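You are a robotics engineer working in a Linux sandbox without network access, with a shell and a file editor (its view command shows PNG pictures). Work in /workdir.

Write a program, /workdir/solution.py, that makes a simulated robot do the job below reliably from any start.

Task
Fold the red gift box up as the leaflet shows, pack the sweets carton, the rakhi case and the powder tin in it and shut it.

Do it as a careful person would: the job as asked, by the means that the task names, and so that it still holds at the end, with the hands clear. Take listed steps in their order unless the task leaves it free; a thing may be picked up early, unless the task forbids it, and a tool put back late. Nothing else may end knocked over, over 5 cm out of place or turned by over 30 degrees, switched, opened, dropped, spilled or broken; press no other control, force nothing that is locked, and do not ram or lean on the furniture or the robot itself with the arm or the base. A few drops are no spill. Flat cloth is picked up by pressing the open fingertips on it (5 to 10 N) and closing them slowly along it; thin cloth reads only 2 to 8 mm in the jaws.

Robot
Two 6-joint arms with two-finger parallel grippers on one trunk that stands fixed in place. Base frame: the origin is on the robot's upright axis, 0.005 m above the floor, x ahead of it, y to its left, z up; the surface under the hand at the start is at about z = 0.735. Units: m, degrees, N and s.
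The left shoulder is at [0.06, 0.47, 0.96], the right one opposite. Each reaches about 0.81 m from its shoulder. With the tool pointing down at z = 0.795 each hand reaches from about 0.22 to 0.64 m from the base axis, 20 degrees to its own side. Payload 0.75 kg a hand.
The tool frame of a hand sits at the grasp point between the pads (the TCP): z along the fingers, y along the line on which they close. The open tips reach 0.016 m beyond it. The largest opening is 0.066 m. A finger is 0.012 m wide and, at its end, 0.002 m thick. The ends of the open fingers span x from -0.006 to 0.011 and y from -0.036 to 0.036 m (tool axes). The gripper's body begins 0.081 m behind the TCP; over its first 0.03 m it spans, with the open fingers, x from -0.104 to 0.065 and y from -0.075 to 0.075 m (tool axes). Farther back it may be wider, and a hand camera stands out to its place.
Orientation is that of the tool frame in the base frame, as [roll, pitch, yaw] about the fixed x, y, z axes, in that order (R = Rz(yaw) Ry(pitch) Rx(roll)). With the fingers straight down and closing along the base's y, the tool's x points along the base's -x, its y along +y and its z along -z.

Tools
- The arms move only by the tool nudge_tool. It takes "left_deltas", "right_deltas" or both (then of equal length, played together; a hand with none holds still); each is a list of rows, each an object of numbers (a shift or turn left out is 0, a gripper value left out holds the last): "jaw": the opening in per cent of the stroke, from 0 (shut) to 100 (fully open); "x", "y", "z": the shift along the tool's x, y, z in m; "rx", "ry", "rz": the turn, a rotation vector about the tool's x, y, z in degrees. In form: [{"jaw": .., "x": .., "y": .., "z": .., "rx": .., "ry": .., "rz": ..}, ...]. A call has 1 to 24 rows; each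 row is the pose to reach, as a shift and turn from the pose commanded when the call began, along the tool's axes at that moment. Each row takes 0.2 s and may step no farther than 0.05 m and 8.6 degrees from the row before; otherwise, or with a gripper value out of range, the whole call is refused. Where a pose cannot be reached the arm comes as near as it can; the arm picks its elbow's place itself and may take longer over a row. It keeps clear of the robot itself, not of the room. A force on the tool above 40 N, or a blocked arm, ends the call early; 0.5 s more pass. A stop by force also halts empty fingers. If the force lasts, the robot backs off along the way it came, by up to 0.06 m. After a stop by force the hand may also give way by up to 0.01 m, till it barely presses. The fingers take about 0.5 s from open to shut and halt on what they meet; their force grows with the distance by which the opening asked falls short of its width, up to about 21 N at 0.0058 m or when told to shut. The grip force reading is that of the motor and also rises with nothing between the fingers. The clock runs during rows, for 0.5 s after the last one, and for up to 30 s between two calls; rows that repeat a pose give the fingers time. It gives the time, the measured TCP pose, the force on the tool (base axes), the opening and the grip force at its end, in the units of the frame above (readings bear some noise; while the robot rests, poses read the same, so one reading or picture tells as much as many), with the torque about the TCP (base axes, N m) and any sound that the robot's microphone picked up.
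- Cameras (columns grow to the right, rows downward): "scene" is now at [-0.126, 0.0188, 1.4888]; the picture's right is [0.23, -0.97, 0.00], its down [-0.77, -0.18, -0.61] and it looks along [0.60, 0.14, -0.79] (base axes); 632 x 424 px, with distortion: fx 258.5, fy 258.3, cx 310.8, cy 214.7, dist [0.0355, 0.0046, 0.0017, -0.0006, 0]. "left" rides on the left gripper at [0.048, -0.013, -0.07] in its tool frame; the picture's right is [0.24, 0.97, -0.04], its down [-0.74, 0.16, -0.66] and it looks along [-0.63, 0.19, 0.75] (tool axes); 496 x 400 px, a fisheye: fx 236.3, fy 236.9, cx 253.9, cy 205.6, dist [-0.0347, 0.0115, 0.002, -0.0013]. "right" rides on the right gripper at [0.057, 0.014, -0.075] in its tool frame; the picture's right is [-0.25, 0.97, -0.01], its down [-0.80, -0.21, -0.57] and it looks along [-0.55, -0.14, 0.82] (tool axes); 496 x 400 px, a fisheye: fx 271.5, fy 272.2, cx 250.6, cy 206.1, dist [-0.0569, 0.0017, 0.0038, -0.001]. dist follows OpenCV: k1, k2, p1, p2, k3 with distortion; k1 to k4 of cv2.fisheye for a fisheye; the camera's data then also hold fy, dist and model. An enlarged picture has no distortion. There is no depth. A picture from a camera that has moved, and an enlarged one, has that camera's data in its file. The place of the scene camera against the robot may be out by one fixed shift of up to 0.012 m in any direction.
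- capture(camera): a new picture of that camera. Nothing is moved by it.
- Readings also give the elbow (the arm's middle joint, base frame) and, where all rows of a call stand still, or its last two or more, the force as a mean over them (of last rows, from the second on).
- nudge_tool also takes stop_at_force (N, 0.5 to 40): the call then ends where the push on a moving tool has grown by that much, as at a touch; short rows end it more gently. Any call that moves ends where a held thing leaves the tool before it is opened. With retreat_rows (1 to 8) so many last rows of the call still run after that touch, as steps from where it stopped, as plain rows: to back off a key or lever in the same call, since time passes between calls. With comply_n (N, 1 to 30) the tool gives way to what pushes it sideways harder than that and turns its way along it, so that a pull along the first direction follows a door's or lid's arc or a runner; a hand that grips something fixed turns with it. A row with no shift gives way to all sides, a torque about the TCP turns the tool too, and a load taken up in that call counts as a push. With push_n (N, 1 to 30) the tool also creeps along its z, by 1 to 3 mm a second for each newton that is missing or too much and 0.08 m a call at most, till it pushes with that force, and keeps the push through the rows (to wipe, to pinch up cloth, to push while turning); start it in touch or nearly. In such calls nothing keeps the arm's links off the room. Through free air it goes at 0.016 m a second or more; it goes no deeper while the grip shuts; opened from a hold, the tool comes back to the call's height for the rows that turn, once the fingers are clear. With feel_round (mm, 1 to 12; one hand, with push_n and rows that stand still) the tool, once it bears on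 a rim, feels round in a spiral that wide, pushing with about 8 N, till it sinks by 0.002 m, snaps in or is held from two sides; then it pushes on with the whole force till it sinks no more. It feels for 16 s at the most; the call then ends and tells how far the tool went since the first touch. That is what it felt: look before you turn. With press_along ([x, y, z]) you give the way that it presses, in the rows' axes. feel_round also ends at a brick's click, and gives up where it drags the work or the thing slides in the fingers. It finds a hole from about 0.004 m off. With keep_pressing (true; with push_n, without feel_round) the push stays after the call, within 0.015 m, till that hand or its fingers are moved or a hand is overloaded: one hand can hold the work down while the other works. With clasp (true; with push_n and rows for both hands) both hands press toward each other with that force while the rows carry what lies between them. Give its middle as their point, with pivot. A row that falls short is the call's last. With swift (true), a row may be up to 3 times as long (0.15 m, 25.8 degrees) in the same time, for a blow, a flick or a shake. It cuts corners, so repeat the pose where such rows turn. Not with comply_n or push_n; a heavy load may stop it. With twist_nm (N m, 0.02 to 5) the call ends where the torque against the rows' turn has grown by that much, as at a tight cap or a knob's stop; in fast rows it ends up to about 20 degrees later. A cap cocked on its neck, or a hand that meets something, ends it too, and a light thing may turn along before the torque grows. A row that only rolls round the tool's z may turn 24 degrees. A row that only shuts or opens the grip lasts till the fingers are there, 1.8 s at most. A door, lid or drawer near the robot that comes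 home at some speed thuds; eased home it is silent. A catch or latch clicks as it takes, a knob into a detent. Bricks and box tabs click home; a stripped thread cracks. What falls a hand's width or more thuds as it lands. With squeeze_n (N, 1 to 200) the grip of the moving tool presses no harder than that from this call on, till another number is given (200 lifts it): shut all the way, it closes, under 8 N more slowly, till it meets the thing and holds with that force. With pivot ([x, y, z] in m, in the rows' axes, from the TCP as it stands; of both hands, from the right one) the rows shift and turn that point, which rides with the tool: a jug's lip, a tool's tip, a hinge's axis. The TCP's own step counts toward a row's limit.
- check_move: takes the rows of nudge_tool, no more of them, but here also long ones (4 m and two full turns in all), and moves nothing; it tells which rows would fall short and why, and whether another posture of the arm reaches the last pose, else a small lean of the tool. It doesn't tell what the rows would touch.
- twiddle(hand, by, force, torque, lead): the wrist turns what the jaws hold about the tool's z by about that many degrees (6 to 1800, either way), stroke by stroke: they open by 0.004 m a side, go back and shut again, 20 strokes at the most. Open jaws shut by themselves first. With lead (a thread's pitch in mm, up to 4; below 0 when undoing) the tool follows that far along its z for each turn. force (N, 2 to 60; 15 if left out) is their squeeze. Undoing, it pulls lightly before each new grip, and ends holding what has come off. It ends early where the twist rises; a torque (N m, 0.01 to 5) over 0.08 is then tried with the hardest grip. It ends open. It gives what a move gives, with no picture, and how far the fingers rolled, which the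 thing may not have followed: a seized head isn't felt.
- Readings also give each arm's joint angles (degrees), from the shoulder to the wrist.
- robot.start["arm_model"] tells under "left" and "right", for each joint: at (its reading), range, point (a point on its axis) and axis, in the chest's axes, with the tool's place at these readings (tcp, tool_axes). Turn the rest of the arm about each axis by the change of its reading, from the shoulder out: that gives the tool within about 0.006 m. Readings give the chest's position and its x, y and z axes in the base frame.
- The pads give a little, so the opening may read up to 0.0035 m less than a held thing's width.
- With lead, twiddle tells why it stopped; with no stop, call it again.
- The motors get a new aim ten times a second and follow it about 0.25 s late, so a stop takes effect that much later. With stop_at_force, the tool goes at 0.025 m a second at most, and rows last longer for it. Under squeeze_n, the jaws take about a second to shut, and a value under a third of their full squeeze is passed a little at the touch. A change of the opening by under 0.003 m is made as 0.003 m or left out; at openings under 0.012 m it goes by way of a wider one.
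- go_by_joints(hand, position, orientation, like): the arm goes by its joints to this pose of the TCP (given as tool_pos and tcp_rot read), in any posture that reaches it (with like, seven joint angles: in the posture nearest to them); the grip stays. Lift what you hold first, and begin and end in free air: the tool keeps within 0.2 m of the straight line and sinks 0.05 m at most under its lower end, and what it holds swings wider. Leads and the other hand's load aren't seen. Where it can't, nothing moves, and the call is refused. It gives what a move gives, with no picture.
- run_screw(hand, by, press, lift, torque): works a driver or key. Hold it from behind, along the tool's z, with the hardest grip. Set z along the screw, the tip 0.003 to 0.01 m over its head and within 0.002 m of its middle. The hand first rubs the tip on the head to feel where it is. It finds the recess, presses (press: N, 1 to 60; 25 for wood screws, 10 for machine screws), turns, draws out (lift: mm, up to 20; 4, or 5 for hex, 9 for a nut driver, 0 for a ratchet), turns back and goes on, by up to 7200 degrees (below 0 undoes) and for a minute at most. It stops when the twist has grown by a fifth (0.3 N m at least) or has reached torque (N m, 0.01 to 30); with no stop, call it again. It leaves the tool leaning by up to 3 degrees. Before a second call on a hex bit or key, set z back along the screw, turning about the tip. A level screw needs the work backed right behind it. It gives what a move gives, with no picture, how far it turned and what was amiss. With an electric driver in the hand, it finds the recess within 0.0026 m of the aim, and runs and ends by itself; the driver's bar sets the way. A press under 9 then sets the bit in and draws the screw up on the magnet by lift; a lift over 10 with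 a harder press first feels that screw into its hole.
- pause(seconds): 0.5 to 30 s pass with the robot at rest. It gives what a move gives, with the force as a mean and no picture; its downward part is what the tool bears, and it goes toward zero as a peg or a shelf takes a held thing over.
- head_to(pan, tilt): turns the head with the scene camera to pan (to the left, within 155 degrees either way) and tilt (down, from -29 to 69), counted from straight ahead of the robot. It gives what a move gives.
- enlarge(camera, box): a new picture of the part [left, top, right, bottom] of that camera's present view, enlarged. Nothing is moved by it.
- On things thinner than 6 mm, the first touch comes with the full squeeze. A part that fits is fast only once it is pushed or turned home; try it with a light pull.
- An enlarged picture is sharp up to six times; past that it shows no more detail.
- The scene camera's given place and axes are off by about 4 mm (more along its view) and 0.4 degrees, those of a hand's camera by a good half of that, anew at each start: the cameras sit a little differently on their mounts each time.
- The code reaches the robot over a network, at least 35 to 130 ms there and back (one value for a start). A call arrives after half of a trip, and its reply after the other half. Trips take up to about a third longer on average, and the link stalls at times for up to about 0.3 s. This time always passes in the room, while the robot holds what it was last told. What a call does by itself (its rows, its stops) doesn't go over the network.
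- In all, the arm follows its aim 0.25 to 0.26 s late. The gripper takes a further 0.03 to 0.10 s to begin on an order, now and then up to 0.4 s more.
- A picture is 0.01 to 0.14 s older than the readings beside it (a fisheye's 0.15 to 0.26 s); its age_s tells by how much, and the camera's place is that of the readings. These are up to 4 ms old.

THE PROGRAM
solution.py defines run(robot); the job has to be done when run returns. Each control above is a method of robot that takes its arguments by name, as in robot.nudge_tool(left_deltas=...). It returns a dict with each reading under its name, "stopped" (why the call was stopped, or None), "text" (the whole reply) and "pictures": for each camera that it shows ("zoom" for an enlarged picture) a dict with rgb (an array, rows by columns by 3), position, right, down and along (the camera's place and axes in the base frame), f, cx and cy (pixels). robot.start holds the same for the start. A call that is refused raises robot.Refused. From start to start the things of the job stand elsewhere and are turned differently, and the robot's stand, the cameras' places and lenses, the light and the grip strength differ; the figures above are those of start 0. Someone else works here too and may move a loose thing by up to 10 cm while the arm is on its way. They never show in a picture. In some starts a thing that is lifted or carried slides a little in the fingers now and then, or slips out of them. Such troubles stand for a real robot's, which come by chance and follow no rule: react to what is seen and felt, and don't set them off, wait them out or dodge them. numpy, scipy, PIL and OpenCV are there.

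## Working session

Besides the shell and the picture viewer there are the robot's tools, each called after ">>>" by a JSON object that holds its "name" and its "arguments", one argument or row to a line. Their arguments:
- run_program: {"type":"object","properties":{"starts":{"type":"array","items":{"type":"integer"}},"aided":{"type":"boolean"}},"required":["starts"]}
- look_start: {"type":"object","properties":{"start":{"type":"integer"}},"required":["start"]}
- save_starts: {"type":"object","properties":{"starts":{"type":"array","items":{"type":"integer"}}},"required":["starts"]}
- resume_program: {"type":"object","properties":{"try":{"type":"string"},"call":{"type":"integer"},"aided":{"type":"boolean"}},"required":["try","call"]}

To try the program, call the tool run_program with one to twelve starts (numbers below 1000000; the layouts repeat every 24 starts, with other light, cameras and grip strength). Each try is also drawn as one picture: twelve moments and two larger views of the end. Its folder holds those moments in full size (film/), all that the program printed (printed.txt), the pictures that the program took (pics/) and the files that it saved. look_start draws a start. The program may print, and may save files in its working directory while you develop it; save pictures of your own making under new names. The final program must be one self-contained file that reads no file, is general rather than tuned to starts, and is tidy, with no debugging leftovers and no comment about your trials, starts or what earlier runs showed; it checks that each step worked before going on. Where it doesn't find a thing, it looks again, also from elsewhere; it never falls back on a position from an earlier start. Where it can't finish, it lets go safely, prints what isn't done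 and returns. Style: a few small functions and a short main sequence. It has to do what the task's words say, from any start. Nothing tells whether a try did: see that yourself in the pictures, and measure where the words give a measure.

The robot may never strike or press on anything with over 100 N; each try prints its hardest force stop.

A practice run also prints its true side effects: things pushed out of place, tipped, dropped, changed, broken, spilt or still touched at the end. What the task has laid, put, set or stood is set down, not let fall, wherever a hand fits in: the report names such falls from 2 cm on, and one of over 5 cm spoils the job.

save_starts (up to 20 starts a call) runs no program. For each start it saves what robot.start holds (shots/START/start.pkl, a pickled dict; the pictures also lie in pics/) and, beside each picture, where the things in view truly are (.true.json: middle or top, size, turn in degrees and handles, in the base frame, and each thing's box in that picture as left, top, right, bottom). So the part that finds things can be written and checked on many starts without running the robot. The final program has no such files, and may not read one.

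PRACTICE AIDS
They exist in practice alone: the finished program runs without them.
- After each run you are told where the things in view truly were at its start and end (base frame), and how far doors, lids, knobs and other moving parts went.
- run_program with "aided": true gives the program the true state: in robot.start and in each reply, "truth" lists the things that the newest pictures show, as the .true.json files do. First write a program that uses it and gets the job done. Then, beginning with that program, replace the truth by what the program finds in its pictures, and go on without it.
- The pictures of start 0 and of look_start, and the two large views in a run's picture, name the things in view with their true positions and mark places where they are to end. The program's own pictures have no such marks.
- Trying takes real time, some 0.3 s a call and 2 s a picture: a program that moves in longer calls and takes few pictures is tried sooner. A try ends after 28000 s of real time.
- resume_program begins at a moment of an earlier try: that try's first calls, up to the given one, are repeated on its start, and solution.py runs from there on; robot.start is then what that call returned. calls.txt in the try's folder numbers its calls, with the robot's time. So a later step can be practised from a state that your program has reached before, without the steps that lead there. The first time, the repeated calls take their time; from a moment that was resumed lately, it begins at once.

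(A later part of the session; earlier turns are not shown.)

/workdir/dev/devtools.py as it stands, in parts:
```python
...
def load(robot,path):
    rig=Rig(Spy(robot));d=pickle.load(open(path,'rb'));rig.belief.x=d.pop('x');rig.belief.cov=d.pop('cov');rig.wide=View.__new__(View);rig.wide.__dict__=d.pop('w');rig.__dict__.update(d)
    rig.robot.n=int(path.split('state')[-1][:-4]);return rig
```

```bash
cd /workdir && ls && cat mk && wc -l src/*.py dev/*.py && cat src/a_geom.py
```

```text
dev
mk
pics
runs
shots
solution.py
src
start0
tmp
#!/bin/bash
cat src/*.py dev/devtools.py "$@" > solution.py; python3 -c "import ast;ast.parse(open('/workdir/solution.py').read());exec(open('/workdir/solution.py').read())"
  182 src/a_geom.py
  193 src/b_vision.py
  110 src/c_motion.py
   38 dev/devtools.py
   26 dev/e1.py
   20 dev/e2.py
   25 dev/kin0.py
   50 dev/lib0.py
   47 dev/vis0.py
  691 total
"""Fold the red gift box, pack three gifts in it and shut it.

Lengths are in millimetres and angles in degrees, except where the robot is called.
Box frame: origin on the table under the middle of the box's floor, y toward the front wall, z up.
A hand's pose is that of the point between its fingertips.
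"""
import cv2
import numpy as np
from numpy.linalg import inv, norm
from scipy.spatial.transform import Rotation

# ---------------------------------------------------------------- geometry

X, Y, Z = np.eye(3)
DOWN = np.diag([-1.0, 1.0, -1.0])


def rot(vector):
    return cv2.Rodrigues(np.radians(np.asarray(vector, float)))[0]


def rotvec(R):
    return Rotation.from_matrix(R[:3, :3]).as_rotvec(degrees=True)


def pose(p=(0, 0, 0), R=np.eye(3)):
    T = np.eye(4)
    T[:3, :3], T[:3, 3] = R, p
    return T


def offset(six):
    return pose(six[:3], rot(six[3:]))


def about(point, vector):
    R = rot(vector)
    return pose(point - R @ point, R)


def apply(T, points):
    return np.asarray(points, float) @ T[:3, :3].T + T[:3, 3]


def unit(v):
    return v / (norm(v, axis=-1, keepdims=True) + 1e-12)


def blend(A, B, t):
    return pose(A[:3, 3] + t * (B - A)[:3, 3], A[:3, :3] @ rot(t * rotvec(A[:3, :3].T @ B[:3, :3])))


def wrap(angle, period=360):
    return (angle + period / 2) % period - period / 2


# ---------------------------------------------------------------- the arms

HANDS = ("left", "right")
SHOULDER = {"left": np.array([60.0, 470, 960]), "right": np.array([60.0, -470, 960])}
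UPPER_ARM, FOREARM, ELBOW_BEND = 305.9, 300.0, 11.23
WRIST_TO_TIP, TCP_TO_TIP = np.array([2.6, 0, 215.7]), np.array([2.6, 0, 16.0])


def chain(hand, q):
    """Fingertip pose, elbow, wrist and joint axes at the joint angles q."""
    waist = rot(Z * q[0])
    elbow = SHOULDER[hand] + UPPER_ARM * waist @ rot(Y * (q[1] + ELBOW_BEND))[:, 2]
    forearm = waist @ rot(Y * (q[1] + q[2])) @ rot(Z * q[3])
    wrist = elbow + FOREARM * forearm[:, 2]
    R = forearm @ rot(Y * q[4]) @ rot(Z * q[5])
    axes = np.array([Z, waist[:, 1], waist[:, 1], forearm[:, 2], forearm[:, 1], R[:, 2]])
    return pose(wrist + R @ WRIST_TO_TIP, R), elbow, wrist, axes


def joints(hand, T):
    """Joint angles for a fingertip pose, elbow up and wrist bent down; the arm stretches toward one too far off."""
    d = T[:3, 3] - T[:3, :3] @ WRIST_TO_TIP - SHOULDER[hand]
    reach = min(norm(d), UPPER_ARM + FOREARM - 0.01)
    waist, slope = np.degrees([np.arctan2(d[1], d[0]), np.arccos(d[2] / norm(d))])
    upper, fore = (np.degrees(np.arccos((a * a + reach * reach - b * b) / (2 * a * reach)))
                   for a, b in ((UPPER_ARM, FOREARM), (FOREARM, UPPER_ARM)))
    M = (rot(Z * waist) @ rot(Y * (slope + fore))).T @ T[:3, :3]
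    wrist = np.degrees([np.arctan2(M[1, 2], M[0, 2]), np.arccos(min(M[2, 2], 1)), np.arctan2(M[2, 1], -M[2, 0])])
    return np.array([waist, slope - upper - ELBOW_BEND, upper + fore + ELBOW_BEND, *wrist])


def sag_and_friction(hand, q):
    """How far each joint hangs below its command, and how far it trails it."""
    T, elbow, wrist, axes = chain(hand, q)
    gripper = 0.1 * T[:3, 2] + 0.007 * T[:3, 0]
    forearm = gripper + 1.75e-3 * (wrist - elbow)
    arm = forearm + 3.04e-3 * (elbow - SHOULDER[hand])
    load = (np.cross(Z, [arm, arm, forearm, gripper, gripper, gripper]) * axes).sum(1)
    return load * [0, 1.02, 0.98, 4.18, 1.58, 0], [0.12, 0.19, 0.42, 0.12, 0.17, 0.13] + abs(load) * [0, 0.6, 0, 1.65, 0, 0]


def hand_balls(opening):
    """Balls (x, y, z, radius) that fill a hand, in the axes of its fingertips."""
    finger = [(0, 0.7 * r, -2.7 * r, r) for r in (2, 3, 4.5)]
    finger += [(s * x, y, z, r) for s in (-1, 1) for x, y, z, r in
               ((4, 1, -3, 1.7), (5, 2, -8, 2.7), (6, 4, -15, 4), (7, 6, -23, 5.5), (9, 8.5, -33, 7.5),
                (11, 12, -46, 10), (16, 14.5, -61, 12), (16, 16, -77, 13))]
    balls = [(x, s * (y + opening / 2), z, r) for s in (-1, 1) for x, y, z, r in finger]
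    balls += [(0, y, -108, 26) for y in (-58, -30, 0, 30, 58)]
    balls += [(0, 0, z, 38) for z in (-145, -180, -215)]
    return np.array(balls + [(50, 0, -95, 25), (-85, 0, -137, 34), (-50, 0, -143, 22)], float)


# ---------------------------------------------------------------- the box

CARD = 1.5


def box_panels():
    """name: (parent, outline in the flat blank); an outline's first edge is the crease to its parent."""
    def strip(y0, y1, w0, w1):
        return [(-w0, y0), (w0, y0), (w1, y1), (-w1, y1)]

    panels = {"floor": (None, strip(-74.5, 74.5, 91, 91)),
              "front": ("floor", strip(74.5, 126.5, 91, 91)),
              "rim": ("front", strip(126.5, 131.4, 88.6, 88.6)),
              "inner": ("rim", strip(131.4, 182.3, 88.6, 85.9)),
              "back": ("floor", strip(-74.5, -126.5, 91, 91)),
              "lid": ("back", strip(-126.5, -269, 87.3, 87.3)),
              "flap": ("lid", strip(-269, -313.3, 83.2, 71.5))}
    for side, s in (("far", 1), ("near", -1)):
        for name, parent, outline in (
                ("side", "floor", [(91, -72.3), (91, 72.3), (142.9, 72.3), (142.9, -72.3)]),
                ("front ear", side + " side", [(92.5, 72.3), (141.5, 72.3), (141.5, 112), (131.4, 132.2), (92.5, 132.2)]),
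                ("back ear", side + " side", [(92.5, -72.3), (141.5, -72.3), (141.5, -109.2), (131.6, -129.1), (92.5, -129.1)]),
                ("wing", "lid", [(87.3, -264), (87.3, -129.5), (97, -133), (106.4, -139.4), (120.6, -157.5), (132.4, -181),
                                 (132.4, -246.5)])):
            panels[f"{side} {name}"] = (parent, [(s * x, y) for x, y in outline])
    return {name: (parent, anticlockwise(np.c_[outline, [CARD / 2] * len(outline)]))
            for name, (parent, outline) in panels.items()}


def anticlockwise(corners):
    turning = np.cross(corners[1] - corners[0], corners[2] - corners[1])[2]
    return corners if turning > 0 else np.roll(corners[::-1], 2, axis=0)


PANELS = box_panels()
CREASES = list(PANELS)[1:]


def panel_frames(box, angles):
    """For each panel, the motion that takes it from the flat blank to its place."""
    frames = {"floor": box}
    for name in CREASES:
        parent, corners = PANELS[name]
        frames[name] = frames[parent] @ about(corners[0], unit(corners[1] - corners[0]) * angles.get(name, 0))
    return frames


def edge_points(step=4.0):
    """Points along all panels' edges: place, direction and number of the panel."""
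    rows = [(*(a + unit(b - a) * t), *unit(b - a), k)
            for k, (_, corners) in enumerate(PANELS.values())
            for a, b in zip(corners, np.roll(corners, -1, axis=0)) for t in np.arange(3, norm(b - a) - 2, step)]
    rows = np.array(rows)
    return rows[:, :3], rows[:, 3:6], rows[:, 6].astype(int)


EDGE_AT, EDGE_ALONG, EDGE_PANEL = edge_points()


def cast(frames, origin, rays):
    """Distance to the first panel along each ray and that panel's number (-1 for none)."""
    depth, hit = np.full(len(rays), np.inf), np.full(len(rays), -1)
    for k, (name, (_, corners)) in enumerate(PANELS.items()):
        back = inv(frames[name])
        o, d = apply(back, origin), rays @ back[:3, :3].T
        t = (CARD / 2 - o[2]) / (d[:, 2] + 1e-12)
        inward = np.cross(Z, unit(np.roll(corners, -1, axis=0) - corners))
        inside = ((o + t[:, None] * d) @ inward.T > (corners * inward).sum(1) - 0.8).all(1)
        first = inside & (t > 0) & (t < depth)
        depth[first], hit[first] = t[first], k
    return depth, hit
```

```bash
cd /workdir && cat src/b_vision.py src/c_motion.py
```

```text
# ---------------------------------------------------------------- seeing

DECK_EDGE, DECK_TOP = 186.0, 833.0


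class View:
    """A picture with its camera and the arms' readings."""

    def __init__(self, camera, picture, q, openings):
        self.camera, self.data, self.q, self.openings = camera, picture, dict(q), dict(openings)
        self.rgb = cv2.GaussianBlur(picture["rgb"].astype(np.float32), (0, 0), 0.7)
        u, _, vt = np.linalg.svd(np.array([picture["right"], picture["down"], picture["along"]]).T)
        self.mount = pose(1000 * np.array(picture["position"]), u @ vt)
        if camera in HANDS:
            self.mount = inv(chain(camera, q[camera])[0]) @ self.mount

    def pixels(self, points):
        """Where points, given in the camera's axes, show."""
        x, y, z = np.moveaxis(points, -1, 0)
        model, k = self.data.get("model"), self.data.get("dist")
        if model == "fisheye":
            r = np.hypot(x, y) + 1e-9
            t = np.minimum(np.arctan2(r, z), 1.6)
            s = t * (1 + k[0] * t ** 2 + k[1] * t ** 4 + k[2] * t ** 6 + k[3] * t ** 8) / r
            a, b = x * s, y * s
        else:
            a, b = x / np.maximum(z, 1e-3), y / np.maximum(z, 1e-3)
            if model:
                r = a * a + b * b
                s = 1 + k[0] * r + k[1] * r * r + k[4] * r ** 3
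                a, b = a * s + 2 * k[2] * a * b + k[3] * (r + 2 * a * a), b * s + k[2] * (r + 2 * b * b) + 2 * k[3] * a * b
        return np.stack([self.data["f"] * a + self.data["cx"], self.data.get("fy", self.data["f"]) * b + self.data["cy"]], -1)

    def colours(self, pixels):
        return cv2.remap(self.rgb, pixels.astype(np.float32), None, cv2.INTER_LINEAR)


def redness(rgb):
    return (rgb[..., 0] - rgb[..., 1]) / (rgb[..., 0] + rgb[..., 1] + 10)


BOX, FOLDS = slice(0, 6), slice(6, 20)
ERRORS = {"scene": slice(20, 26), "left": slice(26, 44), "right": slice(44, 62)}


def box_pose(x):
    return pose(x[:3], rot(Z * x[5]) @ rot([x[3], x[4], 0]))


def true_tip(x, hand, q):
    errors = x[ERRORS[hand]]
    return arm_base(x, hand) @ chain(hand, q + errors[12:])[0]


def arm_base(x, hand):
    return pose(SHOULDER[hand]) @ offset(x[ERRORS[hand]][6:12]) @ pose(-SHOULDER[hand])


def camera_pose(x, view):
    T = view.mount @ offset(x[ERRORS[view.camera]][:6])
    return true_tip(x, view.camera, view.q[view.camera]) @ T if view.camera in HANDS else T


def arm_balls(x, hand, q, opening):
    T, elbow, wrist, _ = chain(hand, q + x[ERRORS[hand]][12:])
    balls = hand_balls(opening)
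    links = np.r_[np.linspace(wrist, elbow, 9)[1:], np.linspace(elbow, SHOULDER[hand], 7)[1:], [SHOULDER[hand] - 90 * Z]]
    return apply(arm_base(x, hand), np.r_[apply(T, balls[:, :3]), links]), np.r_[balls[:, 3], [36] * 5, [55] * 3, [45] * 6, 100]


def edges_in_space(x):
    frames = panel_frames(box_pose(x), dict(zip(CREASES, x[FOLDS])))
    T = np.array(list(frames.values()))[EDGE_PANEL]
    return np.einsum("nij,nj->ni", T[:, :3, :3], EDGE_AT) + T[:, :3, 3], T[:, :3, :3], frames


def unhidden(x, view, points):
    """Which points the robot itself doesn't hide from a camera."""
    camera = camera_pose(x, view)
    eye = camera[:3, 3]
    rays, depth = unit(points - eye), norm(points - eye, axis=1)
    free = rays @ camera[:3, 2] > 0.55
    for hand in HANDS:
        centres, radii = arm_balls(x, hand, view.q[hand], view.openings[hand])
        along, distance = rays @ (centres - eye).T, norm(centres - eye, axis=1)
        radii = radii + 1 + 0.012 * distance
        free &= ~((distance ** 2 - along ** 2 < radii ** 2) & (along > 0) & (along < depth[:, None]) & (distance > 1.3 * radii)).any(1)
    if view.camera == "scene":
        free &= eye[0] + rays[:, 0] * (DECK_TOP - eye[2]) / rays[:, 2] > DECK_EDGE + 8
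    return free


def edge_motion(x, view, free):
    """Pixels of all edge points and how they move with the free parts of the state."""
    points, back = edges_in_space(x)[0], inv(camera_pose(x, view))
    pixels = view.pixels(apply(back, points))
    J = np.zeros((len(points), 2, len(x)))
    for i in np.r_[BOX, FOLDS, ERRORS[view.camera]]:
        if free[i]:
            moved = x + 0.01 * (np.arange(len(x)) == i)
            seen = apply(back, edges_in_space(moved)[0]) if i < FOLDS.stop else apply(inv(camera_pose(moved, view)), points)
            J[:, :, i] = (view.pixels(seen) - pixels) / 0.01
    return J


def visible_edges(x, view):
    """Edge points that should show: number, pixel, outward normal, and whether no card lies behind them."""
    points, axes, frames = edges_in_space(x)
    camera = camera_pose(x, view)
    eye, back = camera[:3, 3], inv(camera)
    rays, depth = unit(points - eye), norm(points - eye, axis=1)
    along, face = np.einsum("nij,nj->ni", axes, EDGE_ALONG), axes[:, :, 2]
    out = unit(np.cross(along, rays)) * np.sign((rays * face).sum(1))[:, None]
    aside = out * (1.2 + 2.5 * depth / view.data["f"])[:, None]
    behind_depth, behind = cast(frames, eye, unit(points + aside - eye))
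    faces = np.array([T[:3, 2] for T in frames.values()])
    distinct = (behind < 0) | (abs((faces[behind] * face).sum(1)) < 0.85) & (behind_depth > depth - 15)
    index = np.flatnonzero(distinct & (cast(frames, eye, rays)[0] > depth - 4) & unhidden(x, view, points))
    points = (points + face * CARD / 2 * np.sign((out * face).sum(1))[:, None])[index]
    pixels = view.pixels(apply(back, points))
    normal = unit(view.pixels(apply(back, points + 0.1 * along[index])) - pixels)[:, ::-1] * [1, -1]
    normal *= np.sign(((view.pixels(apply(back, points + 0.1 * out[index])) - pixels) * normal).sum(1))[:, None]
    inside = ((pixels > 3) & (pixels < np.array(view.rgb.shape[1::-1]) - 4)).all(1)
    return index[inside], pixels[inside], normal[inside], behind[index][inside] < 0


def edge_strength(view, pixels, normal, outline, reach):
    """How much each place along the normals looks like an edge of the card; 1 is just enough."""
    steps = np.arange(-reach - 3, reach + 3.01, 0.5)
    rgb = view.colours(pixels[:, None] + normal[:, None] * steps[:, None])
    red, light = redness(rgb), np.log(rgb.sum(2) + 30)
    against_table = (red[:, 4:-8] - red[:, 8:-4]) / 0.05
    against_card = abs(light[:, 4:-8] - light[:, 8:-4]) / 0.06 * (red[:, 12:] > 0.2)
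    strength = np.where(outline[:, None], against_table, against_card)
    return steps[6:-6], strength * (red[:, 3:-9] > 0.2) * (rgb[:, 12:].max(2) > 25)


def find_edges(x, view, reach):
    """Edge points found within reach pixels of their expected place: number, normal and distance."""
    index, pixels, normal, outline = visible_edges(x, view)
    if not len(index):
        return index, normal, np.zeros(0), index
    steps, strength = edge_strength(view, pixels, normal, outline, reach)
    peak = (strength[:, 1:-1] >= strength[:, :-2]) & (strength[:, 1:-1] >= strength[:, 2:]) & (strength[:, 1:-1] > 1)
    k = (peak * np.minimum(strength, 3 + 0.1 * strength)[:, 1:-1] / (1 + (steps[1:-1] / reach) ** 2)).argmax(1) + 1
    a, b, c = (strength[np.arange(len(k)), k + i] for i in (-1, 0, 1))
    found = peak.any(1)
    return index[found], normal[found], (steps[k] + 0.25 * (a - c) / np.minimum(a - 2 * b + c, -1e-6))[found], index


class Belief:
    """Mean and covariance of the box's pose, its creases' angles and the errors of the cameras and the arms."""

    def __init__(self):
        arm = [2, 2, 2, 0.25, 0.25, 0.25, 3, 3, 3, 0.4, 0.4, 0.4, 0.4, 0.6, 0.6, 2, 2, 3]
        self.x = np.zeros(62)
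        self.cov = np.diag(np.square([30, 30, 10, 0.01, 0.01, 5] + [0.01] * 14 + [7, 7, 8, 0.4, 0.4, 0.4] + arm + arm))

    @property
    def box(self):
        return box_pose(self.x)

    @property
    def angles(self):
        return dict(zip(CREASES, self.x[FOLDS]))

    def expect(self, name, angle, spread):
        i = FOLDS.start + CREASES.index(name)
        self.x[i], self.cov[i], self.cov[:, i] = angle, 0, 0
        self.cov[i, i] = spread ** 2

    def loosen(self, shift, turn):
        self.cov[[0, 1, 5], [0, 1, 5]] += np.square([shift, shift, turn])

    def fit(self, views, reaches, start=None):
        """The state that best explains the views, its covariance, and the share of expected edges that were found."""
        x = (self.x if start is None else start).copy()
        prior, free = inv(self.cov), np.diag(self.cov) > 0.011 ** 2
        motions = [edge_motion(x, view, free) for view in views]
        for reach in reaches:
            found = [find_edges(x, view, reach) for view in views]
            J = np.concatenate([np.einsum("nk,nkp->np", f[1], motion[f[0]]) for f, motion in zip(found, motions)])
            miss, step = np.concatenate([f[2] for f in found]), np.zeros(len(x))
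            for scale in np.maximum(0.5, reach * np.array([0.6, 0.4, 0.25, 0.15, 0.15])):
                weight = 1 / (1 + ((miss - J @ step) / scale) ** 2) ** 2 / (3 * scale) ** 2
                information = prior + J.T @ (J * weight[:, None])
                step = np.linalg.solve(information, prior @ (self.x - x) + J.T @ (weight * miss))
            x += step
            if abs(step).max() > 3:
                motions = [edge_motion(x, view, free) for view in views]
        return x, inv(information), (abs(miss - J @ step) < 1.2).sum() / (sum(len(f[3]) for f in found) + 5)


# ---------------------------------------------------------------- moving

GIVE = np.array([0.25, 0.19, 0.2, 0.45, 0.45, 1.0]) / 1000


class Failed(Exception):
    """A step did not work."""


class Rig:
    """The robot, with its arms' sag, friction and calibration errors made up for."""

    def __init__(self, robot):
        self.robot, self.reply, self.belief = robot, robot.start, Belief()
        self.command = {hand: self.reading(hand) for hand in HANDS}
        self.aim = {hand: self.q(hand) for hand in HANDS}
        self.heading = {hand: np.zeros(6) for hand in HANDS}
        self.push = {hand: np.zeros(3) for hand in HANDS}
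        self.heard = ""

    def reading(self, hand):
        R = Rotation.from_euler("xyz", self.reply[hand + "_tcp_rot"], degrees=True).as_matrix()
        return pose(1000 * np.array(self.reply[hand + "_tool_pos"]), R) @ pose(TCP_TO_TIP)

    def q(self, hand):
        return joints(hand, self.reading(hand))

    def tip(self, hand):
        return true_tip(self.belief.x, hand, self.q(hand))

    def aimed(self, hand):
        return true_tip(self.belief.x, hand, self.aim[hand])

    def opening(self, hand):
        return 1000 * self.reply[hand + "_grip_width"]

    def solve(self, hand, T):
        return joints(hand, inv(arm_base(self.belief.x, hand)) @ T) - self.belief.x[ERRORS[hand]][12:]

    def view(self, camera, window=None):
        reply = self.robot.enlarge(camera=camera, box=window) if window else self.robot.capture(camera=camera)
        picture = reply["pictures"]["zoom" if window else camera]
        return View(camera, picture, {h: self.q(h) for h in HANDS}, {h: self.opening(h) for h in HANDS})

    def command_for(self, hand, q, push):
        """The pose to command so that the joints come to rest at q while the fingertips push with a force."""
        T, elbow, wrist, axes = chain(hand, q)
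        torque = np.cross(axes, T[:3, 3] - np.array([SHOULDER[hand]] * 2 + [elbow] + [wrist] * 3)) @ push
        q = q + GIVE * torque
        sag, friction = sag_and_friction(hand, q)
        return q, lambda heading: chain(hand, q - sag + friction * heading)[0]

    def move(self, hand, path, step=25.0, jaw=None, push=(0, 0, 0), rest=0, **options):
        """Take the fingertips through poses in rows of at most step; the opening and the push blend in on the way."""
        poses = [self.aimed(hand)]
        for T in path:
            start = poses[-1]
            n = max(norm((T - start)[:3, 3]) / step, norm(rotvec(inv(start) @ T)) / min(7, 1.2 * step),
                    abs(self.solve(hand, T) - self.solve(hand, start)).max() / 10)
            poses += [blend(start, T, t) for t in np.linspace(0, 1, int(n - 1e-6) + 2)[1:]]
        commands = [self.command[hand]]
        q_before, before = self.command_for(hand, self.aim[hand], self.push[hand])
        for T in poses[1:]:
            self.aim[hand], self.push[hand] = self.solve(hand, T), np.array(push, float)
            q, command = self.command_for(hand, self.aim[hand], self.push[hand])
            heading = np.clip(self.heading[hand] + (q - q_before) / 0.06, -1, 1)
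            if step < 10 and norm((before(heading) - commands[-1])[:3, 3]) > 4:
                commands.append(before(heading))
            commands.append(command(heading))
            self.heading[hand], q_before, before = heading, q, command
        self.send(hand, commands + commands[-1:] * rest, jaw, options)

    def send(self, hand, commands, jaw, options):
        rows = []
        for A, B in zip(commands, commands[1:]):
            n = int(max(norm((B - A)[:3, 3]) / 46, norm(rotvec(inv(A) @ B)) / 8.3)) + 1
            rows += [blend(A, B, (i + 1) / n) for i in range(n)]
        while rows:
            origin = inv(self.command[hand] @ pose(-TCP_TO_TIP))
            shifts = [origin @ T @ pose(-TCP_TO_TIP) for T in rows[:24]]
            shifts = shifts[:next((i for i, D in enumerate(shifts) if norm(rotvec(D)) > 100), 24)]
            deltas = [dict(zip(("x", "y", "z", "rx", "ry", "rz"), map(float, [*D[:3, 3] / 1000, *rotvec(D)]))) for D in shifts]
            if jaw is not None:
                deltas[0]["jaw"] = float(np.clip(jaw / 0.66, 0, 100))
            self.reply = self.robot.nudge_tool(**{hand + "_deltas": deltas}, **options)
            self.command[hand], rows = rows[len(deltas) - 1], rows[len(deltas):]
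            if self.reply["stopped"]:
                self.command[hand], self.aim[hand], self.push[hand] = self.reading(hand), self.q(hand), np.zeros(3)
                raise Failed(self.reply["stopped"])

    def swing(self, hand, T):
        """Go through free air by the joints."""
        tcp = T @ pose(-TCP_TO_TIP)
        self.reply = self.robot.go_by_joints(hand=hand, position=(tcp[:3, 3] / 1000).tolist(),
                                             orientation=Rotation.from_matrix(T[:3, :3]).as_euler("xyz", degrees=True).tolist())
        self.command[hand], self.aim[hand] = T, self.q(hand)


def attitude(azimuth, tilt, roll=0):
    """Fingers pointing down, leaning by tilt so that they point toward an azimuth, rolled about their length."""
    return rot(Z * azimuth) @ rot(-Y * tilt) @ rot(Z * roll) @ DOWN


def bearing(v):
    return np.degrees(np.arctan2(v[1], v[0]))


PARK = {"left": pose([290, 400, 1000], DOWN), "right": pose([250, -600, 1020], attitude(-20, 0))}
```

```bash
cd /workdir && cat dev/devtools.py dev/e1.py dev/e2.py
```

```text
import pickle,time
np.set_printoptions(precision=1,suppress=True,linewidth=200)
TN={'front wall':'front','wall top':'rim','inner wall':'inner','back wall':'back','lid':'lid','lid flap':'flap'}
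for a,b in(('left','far'),('right','near')):
    for c,d in(('side','side'),('front ear','front ear'),('back ear','back ear'),('lid wing','wing')): TN[a+' '+c]=b+' '+d
def log(*a):
    with open('log.txt','a') as f: print(*a,file=f)
def truth_of(r):
    A={TN[t['name'][13:]]:t['now'] for t in r.get('truth',[]) if t['name'][13:] in TN}
    b=[t for t in r.get('truth',[]) if t['name']=='red gift box']
    return A,(b and (b[0]['centre'],float(wrap(b[0]['yaw']+180)),b[0]['tilt']))
def overlay(x,v):
    im=np.ascontiguousarray(v.data['rgb'][...,::-1]);i,px,n,o=visible_edges(x,v)
    for p,k in zip(px,o): im[int(round(p[1])),int(round(p[0]))]=(255,0,0) if k else (0,255,0)
    return im
class Spy:
    def __init__(s,r): s.r=r;s.start=r.start;s.Refused=r.Refused;s.last=r.start;s.n=0
    def __getattr__(s,k):
        def f(**a):
            s.n+=1;s.last=r=getattr(s.r,k)(**a)
            for l in r['text'].split('\n'):
                if any(w in l for w in('sound','heard','click','thud','short','stopp','microph')): log('  !!',s.n,l)
            return r
        return f
def zoom(rig,half=48,at=(0,-40,20)):
    v=rig.wide;u=v.pixels(apply(inv(camera_pose(rig.belief.x,v))@rig.belief.box,at))
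    return rig.view('scene',[int(u[0]-half*1.5),int(u[1]-half),int(u[0]+half*1.5),int(u[1]+half)])
def tell(rig,tag,pic=True,hand='right',**k):
    r=rig.reply
    if pic=='hand': rig.view(hand)
    elif pic: zoom(rig,**k)
    A,b=truth_of(rig.robot.last);Bi=inv(rig.belief.box)
    log(rig.robot.n,tag,'tip',(Bi@rig.tip(hand))[:3,3],'aim',(Bi@rig.aimed(hand))[:3,3],'jaw %.1f q4 %.0f'%(rig.opening(hand),rig.q(hand)[4]),{k:v for k,v in A.items() if abs(v)>.5},b)
def save(rig): 
    pickle.dump({k:v for k,v in rig.__dict__.items() if k not in('robot','belief','wide')}|{'x':rig.belief.x,'cov':rig.belief.cov,'w':rig.wide.__dict__},open('state%d.pkl'%rig.robot.n,'wb'));log('saved at call',rig.robot.n)
def load(robot,path):
    rig=Rig(Spy(robot));d=pickle.load(open(path,'rb'));rig.belief.x=d.pop('x');rig.belief.cov=d.pop('cov');rig.wide=View.__new__(View);rig.wide.__dict__=d.pop('w');rig.__dict__.update(d)
    rig.robot.n=int(path.split('state')[-1][:-4]);return rig
def calibrate(rig):
    bel=rig.belief
    views=[zoom(rig,60)];x,cov,s=bel.fit(views,(40,20,10,5,3));log('scene',s,x[:6])
    for hand in HANDS[::-1]:
        az=bearing(bel.box[:3,3]-SHOULDER[hand])
        spots=[((0,-60,150),0,0,-45),((30,40,90),0,0,-130),((0,-30,70),80,30,-170),((20,-150,80),0,0,-20),((-30,-30,70),-90,30,150),((0,20,70),0,0,130),((0,-60,60),0,25,0)] if hand=='right' else \
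              [((-20,100,150),0,20,40),((-30,100,90),0,15,130),((-30,80,70),50,35,10),((0,40,70),0,30,0),((-50,80,70),-50,35,-10),((-30,100,90),0,15,-120)]
        for p,a,t,r in spots:
            rig.move(hand,[pose(apply(bel.box,p),attitude(az+a,t,r))],step=40,rest=2,jaw=66)
            views.append(rig.view(hand));b2=Belief();b2.x,b2.cov=x,cov
            x,cov,s=b2.fit(views[-1:],(30,20,10,5,3));log(hand,s,x[:6],rig.q(hand),(rig.tip(hand)-rig.aimed(hand))[:3,3])
        rig.move(hand,[pose(apply(bel.box,(0,60,200)),attitude(az,10)),PARK[hand]],step=40)
    bel.x,bel.cov,s=bel.fit(views,(4,3,2),x);log(s,bel.x,np.sqrt(np.diag(bel.cov)))
    for i,v in enumerate(views): cv2.imwrite('ov%02d.png'%i,overlay(bel.x,v))
def run(robot):
    rig=Rig(Spy(robot))
    for h in HANDS: rig.swing(h,PARK[h])
    rig.wide=rig.view('scene');c,yaw,_=truth_of(rig.robot.last)[1]
    rig.belief.x[:3]=np.array(c)*1000;rig.belief.x[5]=yaw
    calibrate(rig);save(rig)
    B=rig.belief.box
    for hand,p,R in(('left',(0,30),attitude(-60,35)),('right',(0,-100),DOWN)):
        rig.move(hand,[B@pose([*p,100],R),B@pose([*p,15],R)],jaw=0,step=40)
        for z in(8,5,3,1,-1,-3,-6,-10,-15,-20,5,15):
            rig.move(hand,[B@pose([*p,z],R)],step=3);tell(rig,z,False,hand);log('    ',rig.reply[hand+'_force'],(rig.q(hand)-rig.aim[hand]).round(2).tolist())
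        rig.move(hand,[B@pose([*p,150],R),PARK[hand]],step=40)
def probe(rig,h,Ts):
    o=inv(rig.command[h]@pose(-TCP_TO_TIP));rows=[]
    for T in Ts:
        D=o@T@pose(-TCP_TO_TIP);rows.append(dict(zip(("x","y","z","rx","ry","rz"),map(float,[*D[:3,3]/1000,*rotvec(D)]))))
    log(Ts[-1][:3,3],rig.robot.r.check_move(**{h+'_deltas':rows})['text'][:230]);rig.robot.n+=1
def run(robot):
    rig=load(robot,'/workdir/runs/007_start0/state34.pkl');B=rig.belief.box;h='right'
    for x in(150,200,220,240,260,280): probe(rig,h,[pose([300,-150,1000],attitude(0,0,90)),pose([x,-150,950],attitude(0,0,90)),pose([x,-150,650],attitude(0,0,90))])
    R=attitude(0,0,-90)
    rig.move(h,[B@pose([-60,0,160],R),B@pose([-115,0,40],R),B@pose([-115,0,12],R)],jaw=66,step=30)
    rig.move(h,[B@pose([-115,0,0],R)],step=3);tell(rig,'down','hand')
    piv=np.array([-84,0,1.5])
    rig.move(h,[B@about(piv,Y*-1.3)@pose([-115,0,1],R)],step=3,push=(0,0,-8));tell(rig,'press','hand')
    rig.move(h,[B@about(piv,Y*-1.3)@pose([-113,0,1],R)],step=3,push=(0,0,-8),jaw=54,squeeze_n=5,rest=5);tell(rig,'squeeze','hand')
    for a in(3,8,15,30,40):
        rig.move(h,[B@about(piv,Y*a)@pose([-113,0,1],R)],step=2,push=(0,0,-8));tell(rig,a,'hand')
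    tell(rig,'held')
    rig.move(h,[B@about(piv,Y*40)@pose([-117,0,5],R)],step=3,jaw=66,rest=3)
    rig.move(h,[B@about(piv,Y*40)@pose([-117,0,40],R)],step=8);tell(rig,'free','hand')
    rig.robot.pause(seconds=20);tell(rig,'later');save(rig)
```

View /workdir/start0/pics/000_scene.png

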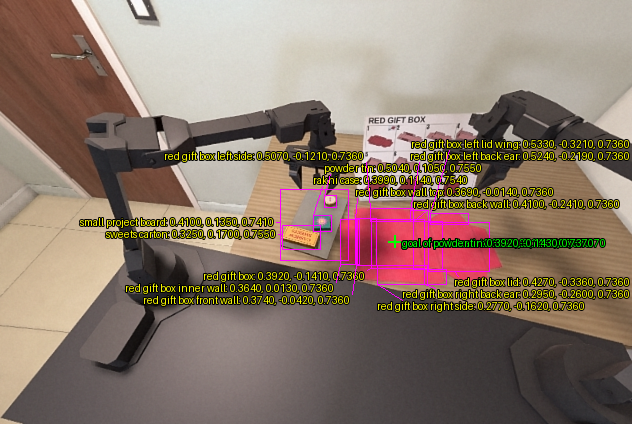

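```bash
cd /workdir && ls runs runs/010_start0 runs/010_start0/pics runs/010_start0/film pics tmp | head -150; cat runs/010_start0/log.txt; cat runs/010_start0/calls.txt | tail -40
```

```text
pics:

runs:
002_start0
003_start0
003_start2
004_start0
004_start2
004_start4
005_start0
005_start3
006_start0
007_start0
008_start0
009_start0
010_start0

runs/010_start0:
calls.txt
film
film.png
log.txt
pics
printed.txt
solution.py
state63.pkl

runs/010_start0/film:
00_58s.png
01_58s.png
02_67s.png
03_67s.png
04_73s.png
05_73s.png
06_79s.png
07_79s.png
08_103s.png
09_103s.png
10_103s.png
11_103s.png

runs/010_start0/pics:
054_right.json
054_right.png
056_right.json
056_right.png
058_right.json
058_right.png
061_right.json
061_right.png
063_right.json
063_right.png
065_right.json
065_right.png
067_right.json
067_right.png
070_right.json
070_right.png
071_zoom.json
071_zoom.png
074_right.json
074_right.png
077_zoom.json
077_zoom.png

tmp:
ba.py
ba2.py
ba3.py
ba4.py
cal.pkl
cal.py
cal2.py
cal3.pkl
geo.py
id.py
id2.py
lay.py
m.png
m2.png
mont.py
sub.py
t.png
tip.py
[ 150. -150.  650.] right hand would fall short: row 3 (row 3: the arm would meet the robot's body; short by 0.188 m and 0.0 degrees; no clear posture reaches the last pose from here)
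[ 200. -150.  650.] right hand would fall short: row 3 (row 3: the arm would meet the robot's body; short by 0.186 m and 0.0 degrees; no clear posture reaches the last pose from here)
[ 220. -150.  650.] right hand would fall short: row 3 (row 3: the arm would meet the robot's body; short by 0.175 m and 0.0 degrees; another posture of the arm reaches the last pose)
[ 240. -150.  650.] right hand would fall short: row 3 (row 3: the arm would meet the robot's body; short by 0.127 m and 0.0 degrees; another posture of the arm reaches the last pose)
[ 260. -150.  650.] every row is in reach
[ 280. -150.  650.] every row is in reach
43 down tip [-118.3   -1.3    0.9] aim [-115.   -0.   -0.] jaw 65.8 q4 35 {} ([0.392, -0.141, 0.736], 10.0, 0)
45 press tip [-118.1   -0.9    0.1] aim [-115.    -0.     0.3] jaw 65.5 q4 33 {} ([0.392, -0.141, 0.736], 10.0, 0)
47 squeeze tip [-114.2   -1.1    0.4] aim [-113.     0.     0.3] jaw 57.0 q4 34 {} ([0.392, -0.141, 0.736], 10.0, 0)
49 3 tip [-114.2   -1.2    2.5] aim [-113.    -0.     2.5] jaw 57.0 q4 38 {'near side': 5.2} ([0.392, -0.141, 0.736], 10.0, 0)
51 8 tip [-113.8   -1.     5. ] aim [-112.8    0.     5. ] jaw 56.7 q4 44 {'near side': 10.4} ([0.392, -0.141, 0.736], 10.0, 0)
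53 15 tip [-112.9   -1.     8.3] aim [-112.1    0.     8.5] jaw 56.3 q4 52 {'near side': 18.2} ([0.392, -0.141, 0.736], 10.0, 0)
55 30 tip [-109.    -0.7   15.1] aim [-109.4    0.    15.6] jaw 53.6 q4 71 {'near side': 2.1} ([0.391, -0.141, 0.736], 10.0, 0)
57 40 tip [-106.1   -0.6   19. ] aim [-106.5    0.    19.8] jaw 52.8 q4 83 {'near side': 2.1} ([0.391, -0.141, 0.736], 10.0, 0)
58 held tip [-106.1   -0.6   19. ] aim [-106.5    0.    19.8] jaw 52.8 q4 83 {'near side': 2.1} ([0.391, -0.141, 0.736], 10.0, 0)
61 free tip [-86.3   2.7  52.3] aim [-84.5  -0.   52.2] jaw 66.1 q4 89 {'near side': 2.1} ([0.393, -0.14, 0.736], 10.0, 0)
63 later tip [-86.3   2.7  52.3] aim [-84.5  -0.   52.2] jaw 66.1 q4 89 {'near side': 2.1} ([0.393, -0.14, 0.736], 10.0, 0)
saved at call 63
24 41.5 s capture
25 45.0 s nudge_tool
26 45.0 s capture
27 48.0 s nudge_tool
28 48.1 s capture
29 50.9 s nudge_tool
30 51.0 s capture
31 54.0 s nudge_tool
32 54.1 s capture
33 57.7 s nudge_tool
34 61.7 s nudge_tool
35 61.8 s check_move
36 61.8 s check_move
37 61.9 s check_move
38 62.0 s check_move
39 62.0 s check_move
40 62.1 s check_move
41 67.1 s nudge_tool
42 68.5 s nudge_tool
43 68.5 s capture
44 69.4 s nudge_tool
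45 69.5 s capture
46 71.5 s nudge_tool
47 71.6 s capture
48 72.5 s nudge_tool
49 72.6 s capture
50 73.8 s nudge_tool
51 73.8 s capture
52 75.0 s nudge_tool
53 75.1 s capture
54 77.1 s nudge_tool
55 77.2 s capture
56 78.7 s nudge_tool
57 78.8 s capture
58 78.9 s enlarge
59 80.8 s nudge_tool
60 82.6 s nudge_tool
61 82.7 s capture
62 103.3 s pause
63 103.3 s enlarge
```

View /workdir/runs/010_start0/film.png

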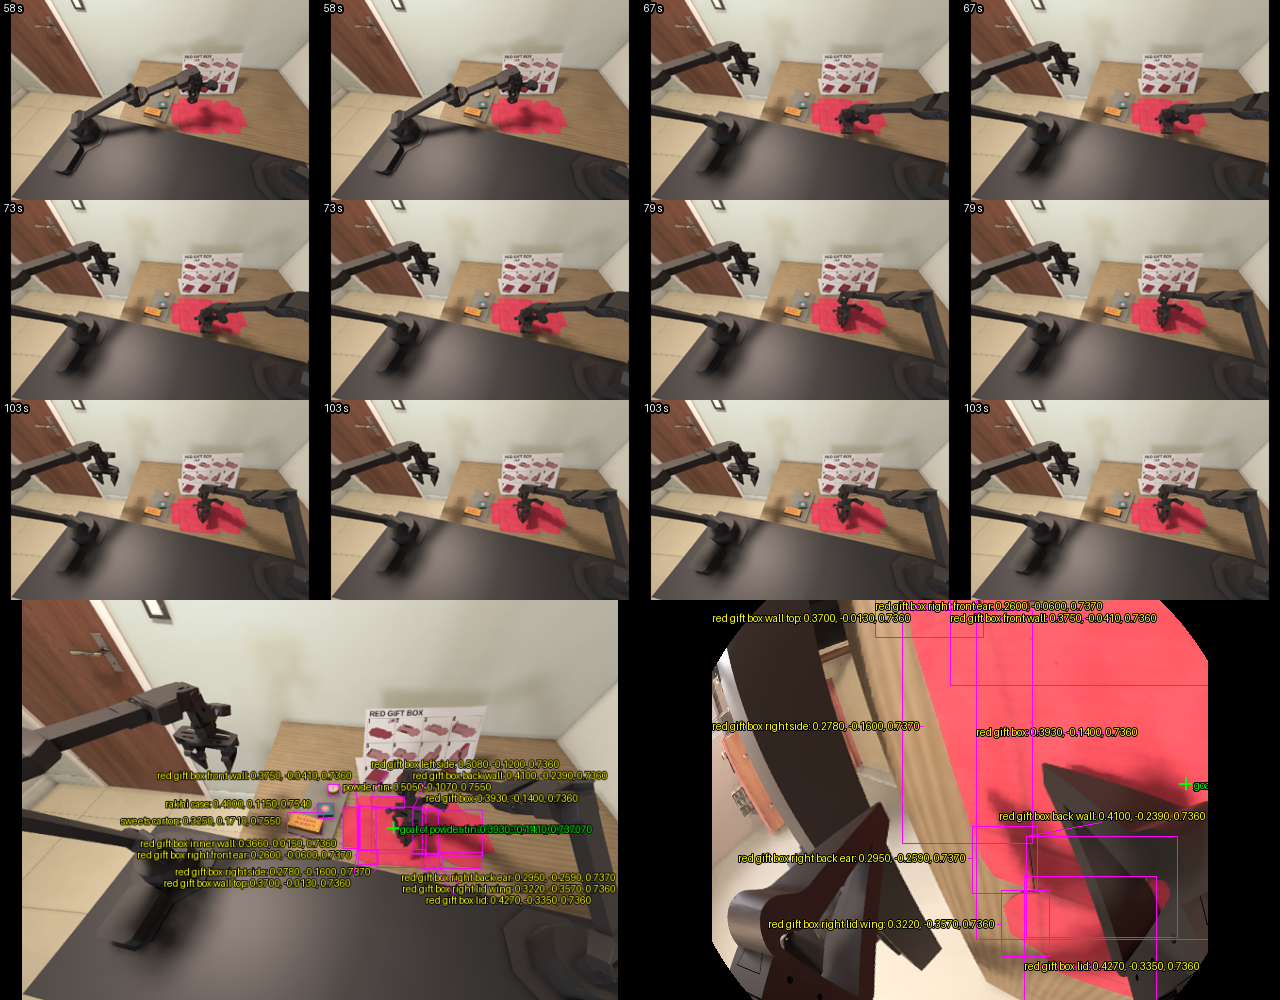

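```bash
cd /workdir && ls runs/00*/pics | grep zoom | head -40; python3 -c "
import json
d=json.load(open('shots/0/pics/000_scene.true.json'))
for t in d: print(t)
" 2>/dev/null | head -30 || ls shots/0 shots/0/pics
```

```text
001_zoom.json
001_zoom.png
002_zoom.json
002_zoom.png
003_zoom.json
003_zoom.png
005_zoom.json
005_zoom.png
006_zoom.json
006_zoom.png
007_zoom.json
007_zoom.png
008_zoom.json
008_zoom.png
009_zoom.json
009_zoom.png
010_zoom.json
010_zoom.png
188_zoom.json
188_zoom.png
189_zoom.json
189_zoom.png
192_zoom.json
192_zoom.png
193_zoom.json
193_zoom.png
196_zoom.json
196_zoom.png
197_zoom.json
197_zoom.png
004_zoom.json
004_zoom.png
053_zoom.json
053_zoom.png
076_zoom.json
076_zoom.png
082_zoom.json
082_zoom.png
053_zoom.json
053_zoom.png
time_s
things
```

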